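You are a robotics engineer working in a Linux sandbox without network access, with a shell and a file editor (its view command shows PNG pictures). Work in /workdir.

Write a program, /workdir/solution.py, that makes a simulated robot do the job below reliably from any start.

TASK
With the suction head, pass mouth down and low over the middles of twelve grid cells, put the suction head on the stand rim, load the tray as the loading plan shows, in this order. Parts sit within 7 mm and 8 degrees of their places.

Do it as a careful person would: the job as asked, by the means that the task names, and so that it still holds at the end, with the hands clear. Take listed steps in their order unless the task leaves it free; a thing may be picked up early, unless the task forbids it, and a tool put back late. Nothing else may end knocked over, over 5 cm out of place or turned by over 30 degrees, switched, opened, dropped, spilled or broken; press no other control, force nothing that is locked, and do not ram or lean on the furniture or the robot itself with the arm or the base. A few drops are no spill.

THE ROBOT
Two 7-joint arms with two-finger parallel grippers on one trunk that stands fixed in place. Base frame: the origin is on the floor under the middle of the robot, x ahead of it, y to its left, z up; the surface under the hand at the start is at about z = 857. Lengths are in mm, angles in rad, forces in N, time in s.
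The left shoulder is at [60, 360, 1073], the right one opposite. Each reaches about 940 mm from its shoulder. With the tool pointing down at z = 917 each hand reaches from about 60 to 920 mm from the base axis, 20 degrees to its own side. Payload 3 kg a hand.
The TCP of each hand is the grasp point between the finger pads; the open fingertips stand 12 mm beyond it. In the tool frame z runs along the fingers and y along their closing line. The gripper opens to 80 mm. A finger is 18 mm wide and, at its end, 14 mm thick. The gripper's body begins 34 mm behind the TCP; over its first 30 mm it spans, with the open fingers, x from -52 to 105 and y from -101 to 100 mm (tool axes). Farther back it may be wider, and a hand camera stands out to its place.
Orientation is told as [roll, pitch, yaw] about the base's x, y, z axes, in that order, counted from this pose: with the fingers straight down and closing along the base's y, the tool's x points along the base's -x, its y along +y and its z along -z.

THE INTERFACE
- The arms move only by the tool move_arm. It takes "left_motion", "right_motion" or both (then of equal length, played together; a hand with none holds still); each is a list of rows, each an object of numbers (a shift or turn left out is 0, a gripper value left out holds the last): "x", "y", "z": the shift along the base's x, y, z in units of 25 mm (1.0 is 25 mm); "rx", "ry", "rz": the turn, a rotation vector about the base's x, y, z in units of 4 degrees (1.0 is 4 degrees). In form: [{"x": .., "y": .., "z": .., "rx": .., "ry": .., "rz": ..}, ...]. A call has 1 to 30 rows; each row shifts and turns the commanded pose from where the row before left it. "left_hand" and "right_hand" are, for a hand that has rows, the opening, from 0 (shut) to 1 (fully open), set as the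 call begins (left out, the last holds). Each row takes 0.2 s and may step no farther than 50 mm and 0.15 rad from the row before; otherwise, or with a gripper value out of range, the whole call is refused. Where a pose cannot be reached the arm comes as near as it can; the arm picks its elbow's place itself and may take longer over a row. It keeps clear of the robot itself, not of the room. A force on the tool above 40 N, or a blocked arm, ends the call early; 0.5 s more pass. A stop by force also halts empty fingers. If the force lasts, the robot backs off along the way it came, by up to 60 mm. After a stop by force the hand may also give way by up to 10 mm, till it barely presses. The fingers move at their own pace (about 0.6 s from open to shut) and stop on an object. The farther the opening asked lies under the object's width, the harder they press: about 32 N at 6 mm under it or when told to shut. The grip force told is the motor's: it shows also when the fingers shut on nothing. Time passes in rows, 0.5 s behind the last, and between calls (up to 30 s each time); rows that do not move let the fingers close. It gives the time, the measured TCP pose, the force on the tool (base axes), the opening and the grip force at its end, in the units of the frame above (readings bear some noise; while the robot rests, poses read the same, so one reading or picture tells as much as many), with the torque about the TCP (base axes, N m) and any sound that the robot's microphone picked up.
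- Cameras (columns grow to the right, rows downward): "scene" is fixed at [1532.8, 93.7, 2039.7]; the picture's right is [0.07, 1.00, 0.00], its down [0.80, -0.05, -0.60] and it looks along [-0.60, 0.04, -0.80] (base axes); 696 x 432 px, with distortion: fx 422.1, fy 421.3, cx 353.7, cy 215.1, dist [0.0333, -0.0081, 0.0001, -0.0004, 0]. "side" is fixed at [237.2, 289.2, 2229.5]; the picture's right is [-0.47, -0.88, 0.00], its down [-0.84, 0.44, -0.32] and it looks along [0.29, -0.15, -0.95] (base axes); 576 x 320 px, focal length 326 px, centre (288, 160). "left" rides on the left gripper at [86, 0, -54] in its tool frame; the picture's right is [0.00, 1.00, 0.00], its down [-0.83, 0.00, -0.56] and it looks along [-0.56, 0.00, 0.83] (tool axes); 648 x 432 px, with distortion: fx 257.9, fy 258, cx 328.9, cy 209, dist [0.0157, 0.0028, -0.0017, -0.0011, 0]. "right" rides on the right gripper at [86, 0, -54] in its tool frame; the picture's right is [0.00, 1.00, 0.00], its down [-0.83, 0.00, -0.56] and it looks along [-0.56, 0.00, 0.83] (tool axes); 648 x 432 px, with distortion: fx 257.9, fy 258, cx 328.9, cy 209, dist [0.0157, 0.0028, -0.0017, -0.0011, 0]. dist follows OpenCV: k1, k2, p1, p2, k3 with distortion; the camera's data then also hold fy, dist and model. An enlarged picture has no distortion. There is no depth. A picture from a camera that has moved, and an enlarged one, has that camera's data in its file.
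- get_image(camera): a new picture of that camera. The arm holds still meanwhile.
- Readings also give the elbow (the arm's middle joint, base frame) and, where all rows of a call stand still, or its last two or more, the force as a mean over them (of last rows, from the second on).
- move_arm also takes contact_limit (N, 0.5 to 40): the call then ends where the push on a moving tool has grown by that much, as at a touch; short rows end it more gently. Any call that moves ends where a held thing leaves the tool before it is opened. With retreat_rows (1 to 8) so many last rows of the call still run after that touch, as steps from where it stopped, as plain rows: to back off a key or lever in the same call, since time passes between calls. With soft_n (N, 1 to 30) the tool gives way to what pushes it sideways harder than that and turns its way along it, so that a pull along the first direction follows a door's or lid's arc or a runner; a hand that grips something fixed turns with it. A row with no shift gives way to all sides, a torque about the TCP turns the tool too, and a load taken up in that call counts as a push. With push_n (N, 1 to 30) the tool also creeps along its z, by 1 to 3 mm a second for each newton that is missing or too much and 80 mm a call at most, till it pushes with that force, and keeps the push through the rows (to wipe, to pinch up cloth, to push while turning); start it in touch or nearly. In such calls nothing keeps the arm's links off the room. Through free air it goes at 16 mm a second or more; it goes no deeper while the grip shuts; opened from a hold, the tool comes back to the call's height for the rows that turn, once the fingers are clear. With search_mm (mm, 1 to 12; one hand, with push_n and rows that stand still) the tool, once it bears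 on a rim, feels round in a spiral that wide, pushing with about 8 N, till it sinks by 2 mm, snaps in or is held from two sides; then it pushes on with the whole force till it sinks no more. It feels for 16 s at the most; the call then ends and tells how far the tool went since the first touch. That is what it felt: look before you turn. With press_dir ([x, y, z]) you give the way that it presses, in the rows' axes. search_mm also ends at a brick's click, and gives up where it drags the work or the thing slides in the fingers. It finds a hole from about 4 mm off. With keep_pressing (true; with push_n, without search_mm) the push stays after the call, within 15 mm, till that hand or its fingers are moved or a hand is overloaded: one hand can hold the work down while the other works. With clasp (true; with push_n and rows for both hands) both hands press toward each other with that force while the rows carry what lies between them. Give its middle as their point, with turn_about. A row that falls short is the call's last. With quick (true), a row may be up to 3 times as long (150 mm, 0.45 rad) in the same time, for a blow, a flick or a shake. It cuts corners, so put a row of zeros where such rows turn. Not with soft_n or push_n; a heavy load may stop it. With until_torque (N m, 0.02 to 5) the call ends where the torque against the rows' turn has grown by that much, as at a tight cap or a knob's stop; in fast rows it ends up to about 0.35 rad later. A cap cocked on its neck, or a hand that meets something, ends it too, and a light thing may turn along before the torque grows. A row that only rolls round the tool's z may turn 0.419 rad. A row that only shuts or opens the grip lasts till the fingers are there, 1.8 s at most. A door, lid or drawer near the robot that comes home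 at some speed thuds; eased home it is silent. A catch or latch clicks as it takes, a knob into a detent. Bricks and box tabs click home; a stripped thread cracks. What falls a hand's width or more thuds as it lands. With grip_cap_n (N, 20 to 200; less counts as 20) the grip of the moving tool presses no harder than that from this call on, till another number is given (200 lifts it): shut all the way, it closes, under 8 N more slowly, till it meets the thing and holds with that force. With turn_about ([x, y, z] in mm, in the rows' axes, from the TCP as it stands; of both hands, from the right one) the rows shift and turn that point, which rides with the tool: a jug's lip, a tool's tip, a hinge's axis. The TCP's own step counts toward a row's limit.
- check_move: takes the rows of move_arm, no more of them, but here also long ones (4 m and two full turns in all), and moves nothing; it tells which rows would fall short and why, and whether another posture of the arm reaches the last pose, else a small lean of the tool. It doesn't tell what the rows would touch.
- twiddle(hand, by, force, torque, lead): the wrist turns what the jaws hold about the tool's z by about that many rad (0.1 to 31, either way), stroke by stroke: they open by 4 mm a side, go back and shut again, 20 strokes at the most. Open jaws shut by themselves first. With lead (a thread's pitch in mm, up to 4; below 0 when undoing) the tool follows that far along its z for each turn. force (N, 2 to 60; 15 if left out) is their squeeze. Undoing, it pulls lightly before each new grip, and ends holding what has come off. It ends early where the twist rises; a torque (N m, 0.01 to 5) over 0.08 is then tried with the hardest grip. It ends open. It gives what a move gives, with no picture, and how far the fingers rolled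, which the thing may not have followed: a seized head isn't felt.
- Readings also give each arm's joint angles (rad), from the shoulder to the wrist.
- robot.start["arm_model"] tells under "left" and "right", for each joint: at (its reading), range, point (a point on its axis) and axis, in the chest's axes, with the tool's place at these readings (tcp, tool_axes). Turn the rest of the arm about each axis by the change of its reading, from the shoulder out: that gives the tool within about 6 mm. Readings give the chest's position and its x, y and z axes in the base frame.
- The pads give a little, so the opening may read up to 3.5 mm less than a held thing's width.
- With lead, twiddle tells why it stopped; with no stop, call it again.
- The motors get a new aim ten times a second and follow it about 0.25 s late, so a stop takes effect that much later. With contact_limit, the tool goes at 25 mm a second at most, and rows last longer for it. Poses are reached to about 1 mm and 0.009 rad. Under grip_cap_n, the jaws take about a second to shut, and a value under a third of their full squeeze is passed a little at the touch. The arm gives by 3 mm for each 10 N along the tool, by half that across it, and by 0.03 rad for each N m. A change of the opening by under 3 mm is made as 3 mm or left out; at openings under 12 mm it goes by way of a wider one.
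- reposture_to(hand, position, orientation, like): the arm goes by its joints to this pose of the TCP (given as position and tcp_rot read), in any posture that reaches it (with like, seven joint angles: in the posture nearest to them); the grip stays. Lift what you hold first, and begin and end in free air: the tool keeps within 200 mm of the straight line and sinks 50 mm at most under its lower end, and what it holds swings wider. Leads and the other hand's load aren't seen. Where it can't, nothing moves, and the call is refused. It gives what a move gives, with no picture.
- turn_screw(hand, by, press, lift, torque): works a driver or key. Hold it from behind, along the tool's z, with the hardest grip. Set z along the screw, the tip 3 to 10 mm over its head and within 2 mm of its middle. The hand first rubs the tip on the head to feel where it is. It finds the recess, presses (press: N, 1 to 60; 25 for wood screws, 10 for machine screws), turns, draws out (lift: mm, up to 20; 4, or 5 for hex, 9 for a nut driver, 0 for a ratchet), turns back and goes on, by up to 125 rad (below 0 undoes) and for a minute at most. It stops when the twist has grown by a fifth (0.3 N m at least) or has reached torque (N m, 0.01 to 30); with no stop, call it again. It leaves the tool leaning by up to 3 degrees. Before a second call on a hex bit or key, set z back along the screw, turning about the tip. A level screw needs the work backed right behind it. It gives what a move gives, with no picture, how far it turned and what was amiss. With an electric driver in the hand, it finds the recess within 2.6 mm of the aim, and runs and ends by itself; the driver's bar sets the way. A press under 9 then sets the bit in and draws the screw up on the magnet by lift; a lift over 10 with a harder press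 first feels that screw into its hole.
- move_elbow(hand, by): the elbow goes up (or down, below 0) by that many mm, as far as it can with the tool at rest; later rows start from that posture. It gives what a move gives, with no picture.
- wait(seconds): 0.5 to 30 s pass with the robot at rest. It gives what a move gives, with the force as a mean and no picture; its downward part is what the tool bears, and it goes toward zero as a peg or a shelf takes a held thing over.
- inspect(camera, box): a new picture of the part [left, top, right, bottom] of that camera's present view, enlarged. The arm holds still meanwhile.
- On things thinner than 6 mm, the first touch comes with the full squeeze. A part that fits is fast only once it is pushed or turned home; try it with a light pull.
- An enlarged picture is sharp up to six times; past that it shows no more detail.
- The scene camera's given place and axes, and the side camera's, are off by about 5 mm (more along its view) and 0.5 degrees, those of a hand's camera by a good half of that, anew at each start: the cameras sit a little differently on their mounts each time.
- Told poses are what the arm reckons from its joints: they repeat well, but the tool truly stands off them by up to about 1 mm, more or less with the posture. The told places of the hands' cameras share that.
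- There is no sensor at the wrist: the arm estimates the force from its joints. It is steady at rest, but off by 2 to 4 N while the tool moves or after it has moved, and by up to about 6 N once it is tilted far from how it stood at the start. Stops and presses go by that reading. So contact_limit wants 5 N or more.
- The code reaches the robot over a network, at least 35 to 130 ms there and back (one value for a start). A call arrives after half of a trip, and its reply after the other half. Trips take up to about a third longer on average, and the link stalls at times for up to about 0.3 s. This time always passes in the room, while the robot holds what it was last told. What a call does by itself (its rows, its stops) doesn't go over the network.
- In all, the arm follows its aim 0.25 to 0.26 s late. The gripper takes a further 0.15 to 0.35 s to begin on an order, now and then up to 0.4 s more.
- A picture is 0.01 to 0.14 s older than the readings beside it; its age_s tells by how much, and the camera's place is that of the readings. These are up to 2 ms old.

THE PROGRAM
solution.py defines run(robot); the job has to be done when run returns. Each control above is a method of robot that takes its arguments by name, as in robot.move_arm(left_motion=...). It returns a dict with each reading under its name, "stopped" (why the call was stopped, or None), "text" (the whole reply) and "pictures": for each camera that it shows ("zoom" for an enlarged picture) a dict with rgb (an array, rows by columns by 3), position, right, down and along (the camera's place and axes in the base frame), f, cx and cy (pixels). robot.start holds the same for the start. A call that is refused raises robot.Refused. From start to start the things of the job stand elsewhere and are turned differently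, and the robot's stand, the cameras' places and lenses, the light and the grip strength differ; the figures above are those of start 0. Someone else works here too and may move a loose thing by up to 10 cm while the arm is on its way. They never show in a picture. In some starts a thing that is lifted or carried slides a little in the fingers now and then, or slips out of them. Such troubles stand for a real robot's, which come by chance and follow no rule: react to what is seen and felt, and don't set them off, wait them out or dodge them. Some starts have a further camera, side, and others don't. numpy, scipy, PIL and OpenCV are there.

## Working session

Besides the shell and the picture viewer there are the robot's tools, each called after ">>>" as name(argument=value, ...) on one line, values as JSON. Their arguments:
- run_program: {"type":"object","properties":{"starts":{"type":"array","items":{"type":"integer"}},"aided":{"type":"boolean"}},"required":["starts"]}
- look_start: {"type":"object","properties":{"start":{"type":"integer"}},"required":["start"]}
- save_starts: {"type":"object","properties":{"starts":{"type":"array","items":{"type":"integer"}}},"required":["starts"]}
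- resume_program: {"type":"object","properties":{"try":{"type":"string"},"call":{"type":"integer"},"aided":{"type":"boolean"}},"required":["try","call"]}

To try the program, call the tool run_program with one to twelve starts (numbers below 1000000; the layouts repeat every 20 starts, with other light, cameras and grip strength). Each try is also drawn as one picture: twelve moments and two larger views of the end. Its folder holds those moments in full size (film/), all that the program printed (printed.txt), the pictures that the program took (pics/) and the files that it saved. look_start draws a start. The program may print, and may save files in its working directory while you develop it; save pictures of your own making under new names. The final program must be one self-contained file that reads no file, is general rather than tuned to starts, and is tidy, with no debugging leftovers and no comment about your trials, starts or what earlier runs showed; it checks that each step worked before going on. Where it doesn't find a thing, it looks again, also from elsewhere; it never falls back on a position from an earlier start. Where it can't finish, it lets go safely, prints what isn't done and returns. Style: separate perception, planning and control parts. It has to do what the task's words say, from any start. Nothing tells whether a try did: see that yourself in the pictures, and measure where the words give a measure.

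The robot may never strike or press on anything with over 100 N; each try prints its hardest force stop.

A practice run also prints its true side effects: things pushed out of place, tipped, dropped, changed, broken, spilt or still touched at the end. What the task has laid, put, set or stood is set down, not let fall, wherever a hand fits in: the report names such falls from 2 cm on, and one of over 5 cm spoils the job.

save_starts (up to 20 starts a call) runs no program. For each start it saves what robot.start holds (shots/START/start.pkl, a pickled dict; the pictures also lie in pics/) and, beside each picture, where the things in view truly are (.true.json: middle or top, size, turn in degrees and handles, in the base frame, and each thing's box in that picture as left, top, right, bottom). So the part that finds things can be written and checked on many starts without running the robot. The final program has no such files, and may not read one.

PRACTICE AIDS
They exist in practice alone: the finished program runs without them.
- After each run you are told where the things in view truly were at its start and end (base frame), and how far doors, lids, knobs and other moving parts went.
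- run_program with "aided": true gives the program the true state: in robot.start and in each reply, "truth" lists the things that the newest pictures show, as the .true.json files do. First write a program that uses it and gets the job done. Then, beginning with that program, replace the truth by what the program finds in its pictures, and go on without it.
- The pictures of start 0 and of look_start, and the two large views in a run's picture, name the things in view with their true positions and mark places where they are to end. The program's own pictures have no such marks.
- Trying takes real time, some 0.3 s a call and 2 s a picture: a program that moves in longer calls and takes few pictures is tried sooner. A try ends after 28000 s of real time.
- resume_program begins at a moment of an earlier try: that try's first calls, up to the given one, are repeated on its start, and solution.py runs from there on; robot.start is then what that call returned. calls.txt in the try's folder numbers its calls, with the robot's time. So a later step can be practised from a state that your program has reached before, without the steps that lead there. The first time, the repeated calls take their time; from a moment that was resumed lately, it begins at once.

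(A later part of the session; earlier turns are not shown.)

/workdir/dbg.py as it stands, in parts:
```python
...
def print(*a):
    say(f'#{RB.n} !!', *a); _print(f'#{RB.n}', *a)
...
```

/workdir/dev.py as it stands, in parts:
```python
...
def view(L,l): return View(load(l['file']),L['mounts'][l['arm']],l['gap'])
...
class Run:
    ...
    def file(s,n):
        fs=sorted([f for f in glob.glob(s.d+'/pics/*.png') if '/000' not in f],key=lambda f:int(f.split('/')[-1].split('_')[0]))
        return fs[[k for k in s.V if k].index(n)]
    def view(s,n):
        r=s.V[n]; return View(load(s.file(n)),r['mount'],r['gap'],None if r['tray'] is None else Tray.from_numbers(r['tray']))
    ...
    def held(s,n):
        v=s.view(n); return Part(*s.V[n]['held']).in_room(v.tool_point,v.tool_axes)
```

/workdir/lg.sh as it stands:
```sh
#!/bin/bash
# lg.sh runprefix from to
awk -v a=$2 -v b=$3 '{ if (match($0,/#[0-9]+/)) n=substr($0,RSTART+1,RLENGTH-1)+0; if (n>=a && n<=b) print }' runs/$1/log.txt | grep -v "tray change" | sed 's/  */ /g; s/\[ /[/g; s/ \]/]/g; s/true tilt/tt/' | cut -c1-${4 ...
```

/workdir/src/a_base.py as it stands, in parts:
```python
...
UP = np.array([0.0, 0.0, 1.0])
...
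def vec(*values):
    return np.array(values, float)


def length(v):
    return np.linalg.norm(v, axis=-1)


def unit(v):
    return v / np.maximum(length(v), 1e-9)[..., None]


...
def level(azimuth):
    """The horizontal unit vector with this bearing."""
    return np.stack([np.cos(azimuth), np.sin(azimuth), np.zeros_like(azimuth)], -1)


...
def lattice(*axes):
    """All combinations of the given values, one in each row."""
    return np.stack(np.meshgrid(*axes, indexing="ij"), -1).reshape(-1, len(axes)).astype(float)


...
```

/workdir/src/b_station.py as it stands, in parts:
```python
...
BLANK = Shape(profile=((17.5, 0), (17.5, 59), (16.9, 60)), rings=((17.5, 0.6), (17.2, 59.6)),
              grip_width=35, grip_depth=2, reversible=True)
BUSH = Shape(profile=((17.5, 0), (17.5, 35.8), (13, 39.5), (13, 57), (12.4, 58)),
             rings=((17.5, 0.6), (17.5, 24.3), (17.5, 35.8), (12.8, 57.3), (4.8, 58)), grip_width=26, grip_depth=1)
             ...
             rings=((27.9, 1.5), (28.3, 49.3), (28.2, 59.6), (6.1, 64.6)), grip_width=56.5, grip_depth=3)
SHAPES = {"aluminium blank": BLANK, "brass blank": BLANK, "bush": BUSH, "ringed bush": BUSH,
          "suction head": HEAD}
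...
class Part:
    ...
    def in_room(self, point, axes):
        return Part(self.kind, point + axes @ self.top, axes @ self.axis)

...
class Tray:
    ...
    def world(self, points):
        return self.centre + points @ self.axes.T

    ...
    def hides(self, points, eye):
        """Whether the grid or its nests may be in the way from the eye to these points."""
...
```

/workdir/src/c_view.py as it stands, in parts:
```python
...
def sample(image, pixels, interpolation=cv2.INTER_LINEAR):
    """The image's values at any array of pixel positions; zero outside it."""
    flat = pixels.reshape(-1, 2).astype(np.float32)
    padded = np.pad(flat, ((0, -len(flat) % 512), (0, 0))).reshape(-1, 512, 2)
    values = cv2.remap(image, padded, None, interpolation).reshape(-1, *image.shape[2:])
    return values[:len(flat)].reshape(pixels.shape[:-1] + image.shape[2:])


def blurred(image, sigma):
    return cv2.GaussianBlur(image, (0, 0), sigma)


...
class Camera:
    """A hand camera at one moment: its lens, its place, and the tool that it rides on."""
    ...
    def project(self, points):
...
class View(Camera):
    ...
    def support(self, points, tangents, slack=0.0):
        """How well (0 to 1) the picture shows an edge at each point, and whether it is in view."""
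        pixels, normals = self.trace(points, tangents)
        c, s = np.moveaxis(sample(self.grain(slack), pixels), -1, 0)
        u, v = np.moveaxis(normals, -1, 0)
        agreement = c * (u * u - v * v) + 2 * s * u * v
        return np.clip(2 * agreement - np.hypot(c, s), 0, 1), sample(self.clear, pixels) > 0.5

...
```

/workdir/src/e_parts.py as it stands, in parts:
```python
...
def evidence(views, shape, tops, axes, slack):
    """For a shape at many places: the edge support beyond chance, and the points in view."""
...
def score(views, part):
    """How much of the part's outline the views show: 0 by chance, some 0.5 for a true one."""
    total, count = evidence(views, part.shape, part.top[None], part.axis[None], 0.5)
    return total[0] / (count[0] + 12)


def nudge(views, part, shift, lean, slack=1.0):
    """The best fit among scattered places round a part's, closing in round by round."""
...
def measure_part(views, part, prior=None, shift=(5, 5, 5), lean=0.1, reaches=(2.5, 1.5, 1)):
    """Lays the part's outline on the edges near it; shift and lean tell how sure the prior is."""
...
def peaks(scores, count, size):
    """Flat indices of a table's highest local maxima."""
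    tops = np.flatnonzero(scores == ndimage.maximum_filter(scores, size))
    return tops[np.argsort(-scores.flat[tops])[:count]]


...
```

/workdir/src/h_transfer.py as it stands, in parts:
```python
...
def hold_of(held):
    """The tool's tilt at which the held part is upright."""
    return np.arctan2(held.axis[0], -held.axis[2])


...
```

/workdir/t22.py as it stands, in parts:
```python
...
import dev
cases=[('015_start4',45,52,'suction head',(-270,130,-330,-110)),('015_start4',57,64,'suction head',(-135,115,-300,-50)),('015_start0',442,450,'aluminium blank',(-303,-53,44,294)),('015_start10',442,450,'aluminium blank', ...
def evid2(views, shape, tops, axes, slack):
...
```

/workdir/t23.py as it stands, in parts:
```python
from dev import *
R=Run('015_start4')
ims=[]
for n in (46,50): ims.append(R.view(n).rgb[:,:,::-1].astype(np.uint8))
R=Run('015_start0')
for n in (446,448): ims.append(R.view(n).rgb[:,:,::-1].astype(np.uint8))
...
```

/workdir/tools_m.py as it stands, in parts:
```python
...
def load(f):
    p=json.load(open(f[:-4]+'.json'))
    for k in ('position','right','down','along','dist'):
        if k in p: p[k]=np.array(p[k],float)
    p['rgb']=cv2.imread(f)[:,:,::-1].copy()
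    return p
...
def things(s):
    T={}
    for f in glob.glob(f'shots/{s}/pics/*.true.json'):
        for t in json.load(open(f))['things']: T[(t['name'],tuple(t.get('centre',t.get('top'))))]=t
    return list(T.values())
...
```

View /workdir/v/a.png

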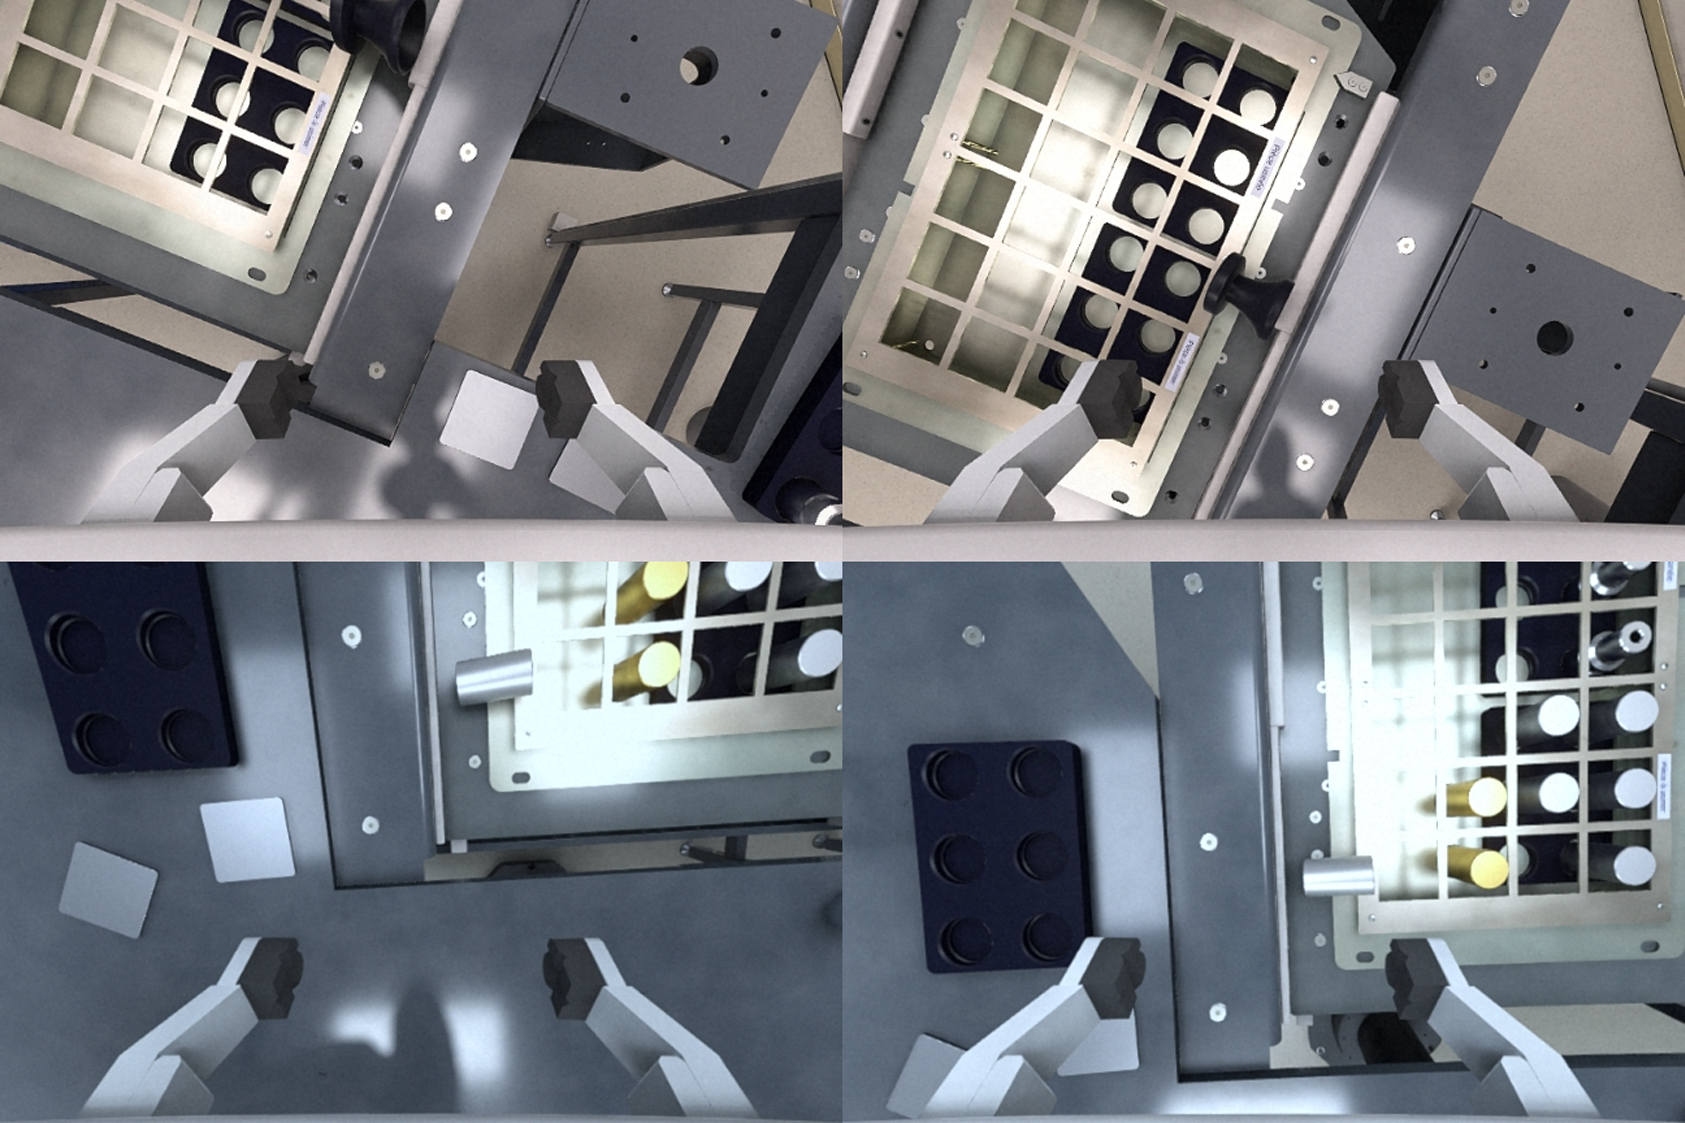

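```bash
cd /workdir; cat > t24.py <<'E'
from dev import *
R=Run('015_start0')
ns=[n for n in R.V if R.V[n]['arm']=='left' and R.V[n]['tray'] is not None and (n in(444,446,448,450) or 404<n<414)]
views=[R.view(n) for n in ns]; tray=views[-1].tray
R2=Run('015_start4'); v2=[R2.view(n) for n in (46,48,50,52,58,60,62,64)]
def sweep(views,tray,area):
    xs,ys=np.arange(*area[:2],1.),np.arange(*area[2:],1.); zs=np.arange(-70,36,1.5); C=[]; I=[]
    for z in zs:
        P=tray.world(lattice(xs,ys,(z,))); G=[];M=[];A=[]
        for v in views:
            px=v.project(P).reshape(len(xs),len(ys),2); g=sample(v.rgb.mean(-1),px); m=sample(v.clear,px)>.99
            A.append(g); g=g-blurred(g,3); g=g/np.sqrt(blurred(g*g,3)+4); G.append(g*m); M.append(m)
        G=np.array(G);N=np.sum(M,0); C.append(blurred(((G.sum(0)**2-(G*G).sum(0))/np.maximum(N*(N-1),2)).astype(np.float32),2.5)); I.append((np.array(A)*M).sum(0)/np.maximum(N,1))
    C=np.array(C); k=C.argmax(0); return xs,ys,zs[k],C.max(0),np.take_along_axis(np.array(I),k[None],0)[0]
import matplotlib; matplotlib.use('Agg'); import matplotlib.pyplot as plt
f,ax=plt.subplots(1,4,figsize=(16,9))
for i,(vs,area) in enumerate(((views,(-350,60,100,290)),(v2,(-350,60,-290,-100)))):
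    xs,ys,Z,C,I=sweep(vs,vs[-1].tray,area); e=(ys[0],ys[-1],xs[0],xs[-1])
    m=ax[2*i].imshow(np.where(C>.3,Z,np.nan),origin='lower',extent=e,cmap='nipy_spectral',vmin=-70,vmax=35); ax[2*i+1].imshow(I,origin='lower',extent=e,cmap='gray')
plt.colorbar(m,ticks=np.arange(-70,36,5)); plt.tight_layout(); plt.savefig('v/a.png',dpi=90)
E
python t24.py
```

```text
Traceback (most recent call last):
  File "/workdir/t24.py", line 15, in <module>
    import matplotlib; matplotlib.use('Agg'); import matplotlib.pyplot as plt
    ^^^^^^^^^^^^^^^^^
ModuleNotFoundError: No module named 'matplotlib'
```

View /workdir/v/a.png

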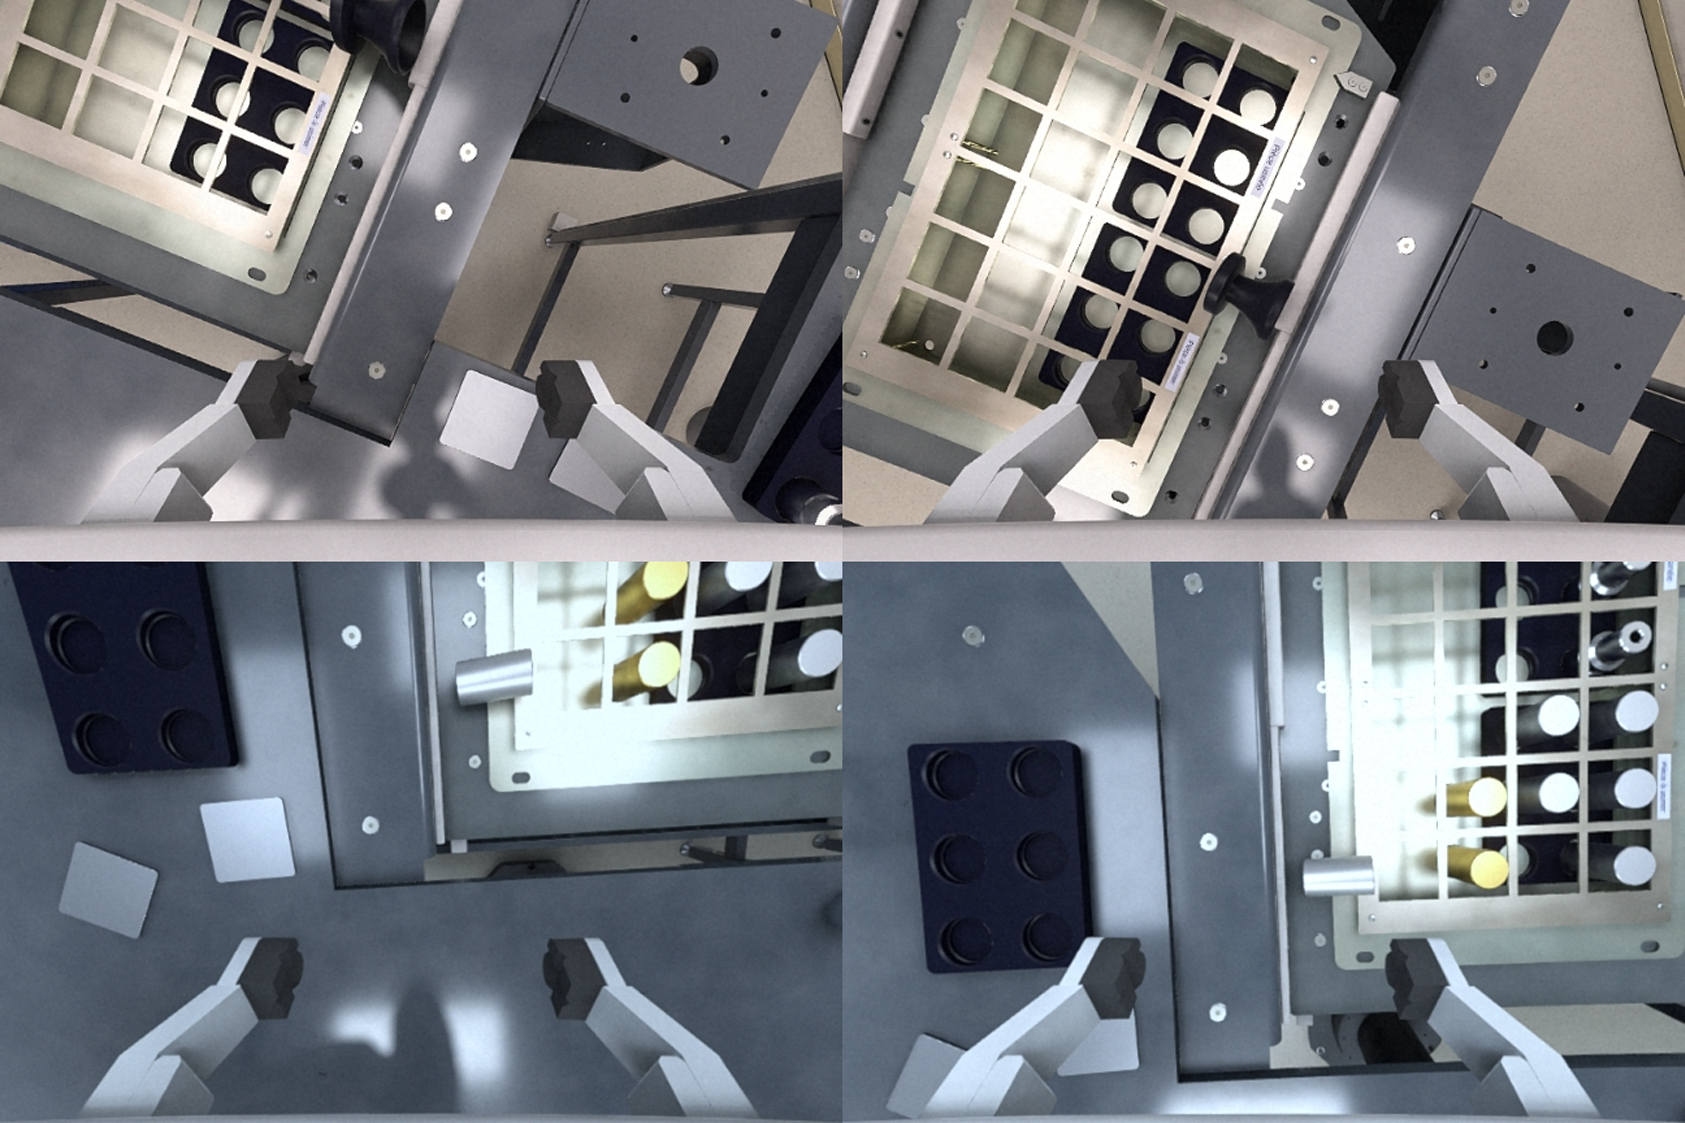

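```bash
cd /workdir; python - <<'E'
s=open('t24.py').read()
s=s[:s.index('import matplotlib')]+'''
ims=[]
for i,(vs,area) in enumerate(((views,(-350,-60,110,270)),(v2,(-350,-60,-270,-110)))):
    xs,ys,Z,C,I=sweep(vs,vs[-1].tray,area)
    im=cv2.resize(cv2.cvtColor(I.astype(np.uint8),cv2.COLOR_GRAY2BGR)[::-1,::-1],None,fx=3.6,fy=3.6,interpolation=cv2.INTER_CUBIC)
    for k in peaks(C,70,11):
        a,b=np.unravel_index(k,C.shape)
        if C[a,b]>.35:
            u=(int((len(ys)-b-.5)*3.6),int((len(xs)-a-.5)*3.6)); cv2.circle(im,u,2,(0,0,255),-1); cv2.putText(im,'%.0f'%Z[a,b],(u[0]+3,u[1]),0,.5,(0,0,255),1,cv2.LINE_AA)
    for y in ys[ys%20==0]: cv2.putText(im,'%d'%y,(int((ys[-1]-y)*3.6)-12,12),0,.4,(255,0,0),1,cv2.LINE_AA)
    for x in xs[xs%20==0]: cv2.putText(im,'%d'%x,(0,int((xs[-1]-x)*3.6)+4),0,.4,(255,0,0),1,cv2.LINE_AA)
    ims.append(im)
cv2.imwrite('v/a.png',np.hstack(ims))
'''
open('t24.py','w').write(s)
E
python t24.py
```

```text
(no output)
```

View /workdir/v/a.png

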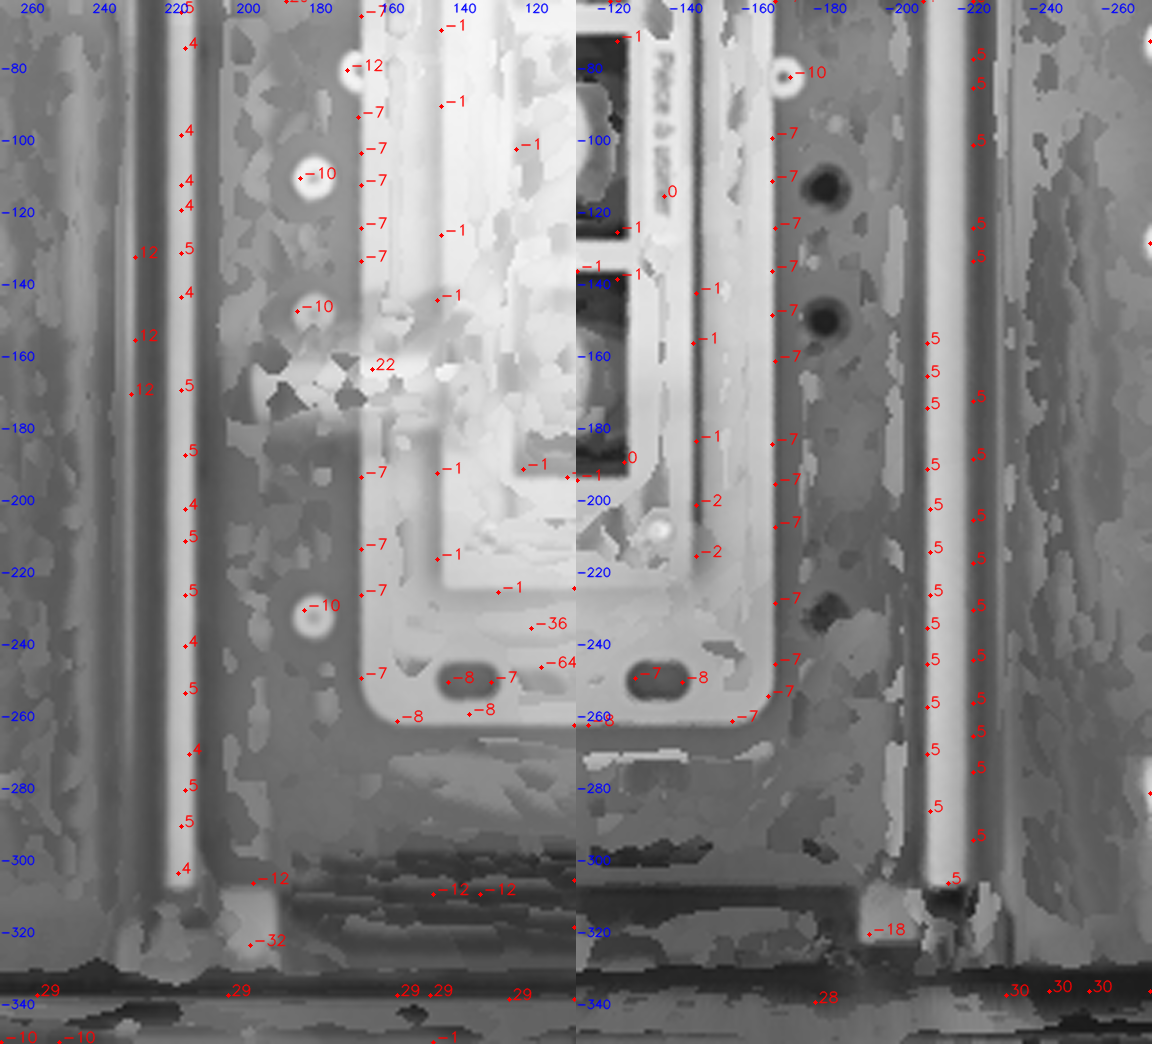

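```bash
cd /workdir; cat > t25.py <<'E'
from dev import *
data={BUSH:[],BLANK:[]}
for r in ['014_start1','015_start0','015_start10','015_start18','015_start3']:
    R=Run(r)
    for n,rec in R.V.items():
        if not rec['held'] or rec['held'][0]=='suction head' or not rec['truth']: continue
        p=R.held(n); tr=rec['truth']; tr=tr['things'] if isinstance(tr,dict) else tr
        t=min([t for t in tr if 'centre' in t],key=lambda t:length(p.middle-t['centre']))
        if t.get('tilt',0)>1 or length(p.middle-t['centre'])>8: continue
        data[p.shape].append((r,n,p.kind,np.array(t['centre']),R))
rows=[]
for shape,L in data.items():
    rs=np.arange(2,19.5,.25); hs=np.arange(-2,62.5,.5); S=np.zeros((len(hs),len(rs))); N=S+1e-9
    radii, heights = np.transpose(shape.profile)
    for r,n,kind,c,R in L[:60]:
        v=R.view(n); g=Part(kind,c+(shape.height/2-.5)*UP,UP)
        p=measure_part([v],g,g,(3,3,.05),.004)
        out=level(np.linspace(0,2*np.pi,40,endpoint=False))
        P=rs[None,:,None,None]*out+hs[:,None,None,None]*UP; T=np.broadcast_to(np.cross(UP,out),P.shape)
        eye=v.origin-p.foot; te=unit(eye-P); seen=np.ones(P.shape[:-1],bool)
        for d in (3,6,14,28,45):
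            q=P+d*te; seen&=np.hypot(q[...,0],q[...,1])>np.interp(q[...,2],heights,radii,0,0)-1.0
        s,iv=v.support(P+p.foot,T,0); m=seen&iv&~v.tray.hides(P+p.foot,v.origin)
        S+=(s*m).sum(-1); N+=m.sum(-1)
    M=S/(N+100); print(len(L),[(rs[k%len(rs)],hs[k//len(rs)],round(M.flat[k],2)) for k in peaks(M,9,7)])
    im=cv2.resize(cv2.applyColorMap(np.uint8(np.clip(M[::-1]*400,0,255)),cv2.COLORMAP_INFERNO),None,fx=4,fy=7,interpolation=cv2.INTER_NEAREST)
    f=lambda r,h:(int(((r-2)*4+.5)*4),int(((62-h)*2+.5)*7))
    cv2.polylines(im,[np.array([f(*a) for a in shape.profile])],False,(0,255,0))
    for a in shape.rings: cv2.circle(im,f(*a),4,(255,255,0))
    rows.append(im)
cv2.imwrite('v/a.png',np.hstack(rows))
E
python t25.py 2>&1 | sed 's/np.float64//g'
```

```text
83 [((6.0), (58.5), (0.69)), ((16.0), (23.5), (0.62)), ((4.75), (58.0), (0.61)), ((17.75), (25.0), (0.61)), ((11.25), (53.0), (0.6)), ((12.75), (57.5), (0.6)), ((17.25), (29.5), (0.6)), ((13.75), (37.5), (0.57)), ((12.75), (38.5), (0.56))]
74 [((17.25), (59.5), (0.65)), ((15.75), (55.0), (0.6)), ((16.5), (57.0), (0.59)), ((17.75), (3.0), (0.44)), ((17.5), (1.0), (0.44)), ((17.75), (24.0), (0.22)), ((17.75), (36.0), (0.21)), ((17.75), (34.0), (0.21)), ((17.5), (42.5), (0.18))]
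```

View /workdir/v/a.png

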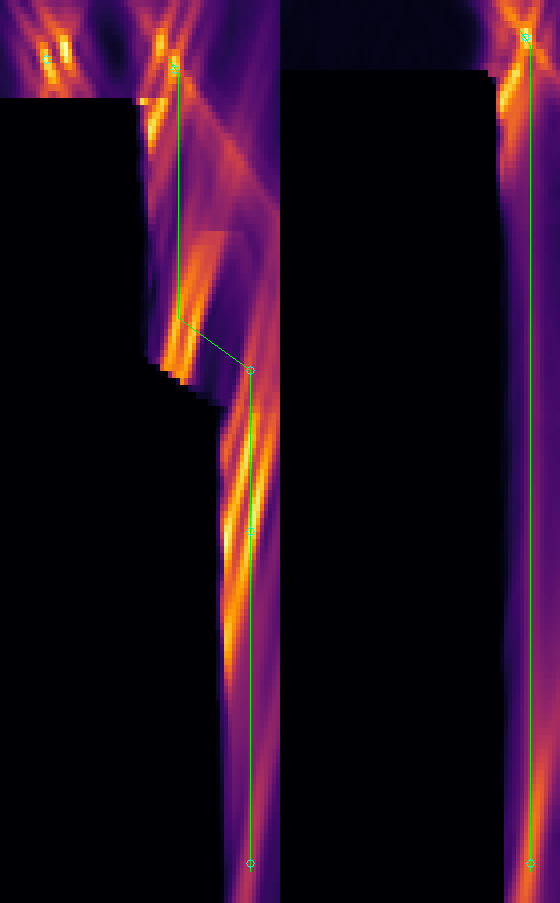

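```bash
cd /workdir; cat > t26.py <<'E'
from dev import *
import dev
G=vars(dev)
def refind2(view, part, shift=(2, 2, 2), lean=0.05, gain=1.12):
    shift=vec(*shift)
    fits = [measure_part([view], part, part, shift * (2, 2, 0.08), lean / 4),
            measure_part([view], part, part, 2 * shift, 2 * lean),
            measure_part([view], nudge([view], part, shift, lean), part, 2 * shift, 2 * lean)]
    totals, _ = evidence([view], part.shape, np.array([f.top for f in fits]), np.array([f.axis for f in fits]), 0.5)
    return fits,totals
B0=BUSH
B1=replace(BUSH,rings=((17.5, 0.6), (17.5, 24.3), (17.5,30.8),(17.5, 35.8), (13.1,39.7),(12.8, 57.4), (6.0, 58.3)))
B2=replace(BUSH,rings=((17.5, 0.6), (17.5, 24.3), (17.5, 35.8), (13.1,39.7),(12.8, 57.4), (6.0, 58.3)))
data=[]
for r in ['014_start1','015_start0','015_start10','015_start18','015_start3']:
    R=Run(r)
    for n,rec in R.V.items():
        if not rec['held'] or rec['held'][0]=='suction head' or not rec['truth']: continue
        p=R.held(n); tr=rec['truth']; tr=tr['things'] if isinstance(tr,dict) else tr
        t=min([t for t in tr if 'centre' in t],key=lambda t:length(p.middle-t['centre']))
        if t.get('tilt',0)>1 or length(p.middle-t['centre'])>8: continue
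        data.append((R.view(n),p.kind,np.array(t['centre']),hold_of(Part(*rec['held']))))
rng=np.random.default_rng(0)
for name,shape,kinds in [('B0',B0,['bush']),('B1',B1,['bush']),('B2',B2,['bush']),('blank',BLANK,['aluminium blank','brass blank'])][int(sys.argv[1])::2]:
    for k in kinds: SHAPES[k]=shape
    for lo,hi in((0,.62),(.62,1)):
      for dz in (0,5):
        E=[];Q=[]
        for v,kind,c,h in [d for d in data if d[1] in kinds and lo<d[3]<hi][:36]:
            true=Part(kind,c+(shape.height/2-.5)*UP,UP); g=Part(kind,true.top+vec(*rng.normal(size=2),dz),unit(UP+rng.normal(size=3)*.012))
            fits,tot=refind2(v,g,(1.5,1.5,3))
            E.append([[length((f.middle-true.middle)[:2]),abs(f.middle-true.middle)[2],np.degrees(f.lean)] for f in fits]); Q.append(np.r_[tot[1:].max()/tot[0],score([v],fits[0])])
        E=np.array(E);Q=np.array(Q)
        print(name,'hold>%.1f'%lo,'dz',dz,len(E),'tight',E[:,0].mean(0),'free',E[:,1].mean(0),E[:,1].max(0),'gain%',np.percentile(Q[:,0],[5,50,95])*100,'s',np.percentile(Q[:,1],[0,50])*100)
E
(python t26.py 0 > /tmp/o0 & python t26.py 1 > /tmp/o1; wait; cat /tmp/o0 /tmp/o1)
```

```text
B1 hold>0.0 dz 0 36 tight [1.  0.1 0.6] free [1.  0.8 0.9] [2.5 3.5 4. ] gain% [ 94.5 100.6 107. ] s [33.5 46.7]
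B1 hold>0.0 dz 5 36 tight [1.7 5.  1.1] free [1.7 6.3 2.3] [ 4.5 20.6  8.4] gain% [127.2 192.1 474.8] s [ 5.4 24.1]
B1 hold>0.6 dz 0 12 tight [1.1 0.  0.8] free [1.5 2.2 2.9] [ 4.4  5.9 10.7] gain% [101.5 112.9 226.1] s [15.6 34.3]
B1 hold>0.6 dz 5 12 tight [1.8 5.  1.1] free [1.4 4.2 2.9] [ 3.4 11.6 11.5] gain% [ 117.   161.1 1518. ] s [ 1.8 29. ]
blank hold>0.0 dz 0 36 tight [1.  0.1 0.6] free [1.  0.5 0.9] [2.4 1.9 5.3] gain% [ 98.8 101.6 111.7] s [31.4 47.6]
blank hold>0.0 dz 5 36 tight [1.7 5.  1. ] free [1.1 2.5 1.2] [2.7 9.3 6. ] gain% [ 86.3 154.6 194.3] s [-0.1 31.9]
blank hold>0.6 dz 0 14 tight [1.2 0.1 0.6] free [1.5 1.2 1.4] [2.8 2.8 3.6] gain% [100.1 110.4 160.2] s [27.  43.5]
blank hold>0.6 dz 5 14 tight [1.2 5.  0.9] free [1.5 3.4 1.8] [ 2.3 12.8  7. ] gain% [117.  213.9 734.4] s [ 3.1 23.6]
```

```bash
cd /workdir; cat > t26.py <<'E'
from dev import *
def scan(view, part, dzs):
    fits=[]
    for dz in dzs:
        g=Part(part.kind,part.top+dz*UP,part.axis); fits.append(measure_part([view], g, g, (2,2,.3), .02))
    totals, _ = evidence([view], part.shape, np.array([f.top for f in fits]), np.array([f.axis for f in fits]), 0.5)
    return fits,totals
B0=BUSH
B1=replace(BUSH,rings=((17.5, 0.6), (17.5, 24.3), (17.5,30.8),(17.5, 35.8), (13.1,39.7),(12.8, 57.4), (6.0, 58.3)))
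B2=replace(BUSH,rings=((17.5, 0.6), (17.5, 24.3), (17.5, 35.8), (13.1,39.7),(12.8, 57.4), (6.0, 58.3)))
data=[]
for r in ['014_start1','015_start0','015_start10','015_start18','015_start3']:
    R=Run(r)
    for n,rec in R.V.items():
        if not rec['held'] or rec['held'][0]=='suction head' or not rec['truth']: continue
        p=Part(*rec['held']); tr=rec['truth']; tr=tr['things'] if isinstance(tr,dict) else tr
        c=Camera(load(R.file(n)),rec['mount']); p=p.in_room(c.tool_point,c.tool_axes)
        t=min([t for t in tr if 'centre' in t],key=lambda t:length(p.middle-t['centre']))
        if length(p.middle-t['centre'])>8 or t.get('tilt',0)>2: continue
        data.append((R,n,p.kind,np.array(t['centre']),hold_of(Part(*rec['held']))))
dzs=np.arange(-8,8.1,2)
for name,shape,kinds in [('B0',B0,['bush']),('B1',B1,['bush']),('B2',B2,['bush']),('blank',BLANK,['aluminium blank','brass blank'])][int(sys.argv[1])::2]:
    for k in kinds: SHAPES[k]=shape
    for lo,hi in((0,.62),(.62,1)):
        rng=np.random.default_rng(0); Q=[];Z=[]
        for R,n,kind,c,h in [d for d in data if d[2] in kinds and lo<d[4]<hi][::1 if lo else 2][:30]:
            v=R.view(n); true=Part(kind,c+(shape.height/2-.5)*UP,UP); g=Part(kind,true.top+vec(*rng.normal(size=2)*.7,0),unit(UP+rng.normal(size=3)*.012))
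            fits,tot=scan(v,g,dzs); Q.append(tot/tot[4]); Z.append(dzs[tot.argmax()])
        Q=np.array(Q); print(name,'hold>%.1f'%lo,len(Q),'median',np.round(np.median(Q,0)*100),'max',np.round(Q.max(0)*100),dict(sorted(Counter(np.array(Z).astype(int).tolist()).items())))
E
(python t26.py 0 > /tmp/o0 2>&1 & python t26.py 1 > /tmp/o1 2>&1; wait; cat /tmp/o0 /tmp/o1)
```

```text
B0 hold>0.0 30 median [ 75.  80.  84.  97. 100.  84.  65.  53.  46.] max [145. 152. 153. 176. 100.  95. 109.  89.  86.] {-6: 2, -2: 5, 0: 22, 4: 1}
B0 hold>0.6 20 median [ 75.  86.  90.  92. 100.  97.  91.  72.  62.] max [114. 140. 133. 130. 100. 118. 123. 111. 109.] {-6: 1, -4: 7, -2: 2, 0: 4, 2: 3, 4: 2, 6: 1}
B2 hold>0.0 30 median [ 75.  81.  80.  93. 100.  89.  64.  44.  40.] max [ 92.  91.  92. 114. 100. 100.  93.  77.  51.] {-2: 2, 0: 27, 2: 1}
B2 hold>0.6 20 median [ 84.  85.  85.  92. 100.  94.  77.  65.  56.] max [132. 146. 149. 129. 100. 122. 118. 107.  86.] {-8: 1, -6: 2, -4: 3, -2: 2, 0: 7, 2: 4, 4: 1}
B1 hold>0.0 30 median [ 80.  84.  80.  94. 100.  88.  57.  45.  40.] max [102. 122. 124. 126. 100.  99.  85.  70.  56.] {-2: 3, 0: 27}
B1 hold>0.6 20 median [ 84.  85.  85.  93. 100.  94.  77.  64.  56.] max [132. 146. 149. 129. 100. 122. 118. 107.  86.] {-8: 1, -6: 2, -4: 3, -2: 3, 0: 6, 2: 4, 4: 1}
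blank hold>0.0 30 median [ 58.  66.  77.  87. 100.  86.  74.  68.  54.] max [ 79.  90.  98. 117. 100. 116. 126. 130. 102.] {-2: 3, 0: 17, 2: 3, 4: 5, 6: 2}
blank hold>0.6 18 median [ 68.  83.  82. 105. 100.  83.  73.  55.  51.] max [125. 102. 164. 161. 100. 118. 150. 136. 113.] {-4: 1, -2: 11, 0: 4, 4: 2}
```

```bash
cd /workdir; python - <<'E'
import tools_m,re
from collections import Counter
for s in (0,3,4,10,18):
    T=tools_m.things(s); T=T.values() if isinstance(T,dict) else T
    print(s,dict(Counter(re.sub(r'[ _]?\d+$','',t['name']) for t in T)))
E
./lg.sh 015_start3 0 60 420 | grep find
```

```text
0 {'suction head': 1, 'steel cell grid': 1, 'stand rim': 1, 'aluminium blank': 6, 'brass blank': 2, 'machined bush': 3, 'square cover plate': 1, 'vent button': 1}
3 {'suction head': 1, 'steel cell grid': 1, 'stand rim': 1, 'aluminium blank': 6, 'brass blank': 2, 'machined bush': 3, 'vent button': 1, 'square cover plate': 1}
4 {'suction head': 1, 'steel cell grid': 1, 'stand rim': 1, 'aluminium blank': 6, 'brass blank': 2, 'machined bush': 3, 'square cover plate': 1, 'vent button': 1}
10 {'suction head': 1, 'steel cell grid': 1, 'stand rim': 1, 'aluminium blank': 6, 'brass blank': 2, 'machined bush': 3, 'square cover plate': 2}
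18 {'suction head': 1, 'steel cell grid': 1, 'stand rim': 1, 'aluminium blank': 6, 'brass blank': 2, 'machined bush': 3, 'gauge power key': 1, 'marker pen': 1}
#24 find brass blank [-440 130 290 700] lean 0.00: brass top[805.7 637. 930.7] lean 1 s0.58; brass top[711.7 654.3 930.4] lean 1 s0.55; alumi top[540. 454.3 931.9] lean 10 s0.51; alumi top[754.8 388.3 930.6] lean 1 s0.51; alumi top[827.7 451.1 930.4] lean 1 s0.51; alumi top[825.3 563.3 930.8] lean 0 s0.49; alumi top[594.4 595. 929.8] lean 1 s0.44; alumi top[898.3 485.2 930.1] lean 1 s0.40
#44 find bush [-540 10 -820 -540] lean 0.00: ringe top[585.7 -688.7 928.8] lean 1 s0.49; bush top[516.1 -626.4 929.1] lean 0 s0.47; bush top[438.8 -558.7 926.4] lean 0 s0.46; bush top[529.9 -553.5 926.] lean 0 s0.41
#52 find suction head [-270 130 -330 -110] lean 0.00: sucti top[789.9 -189. 918.6] lean 0 s0.54
```

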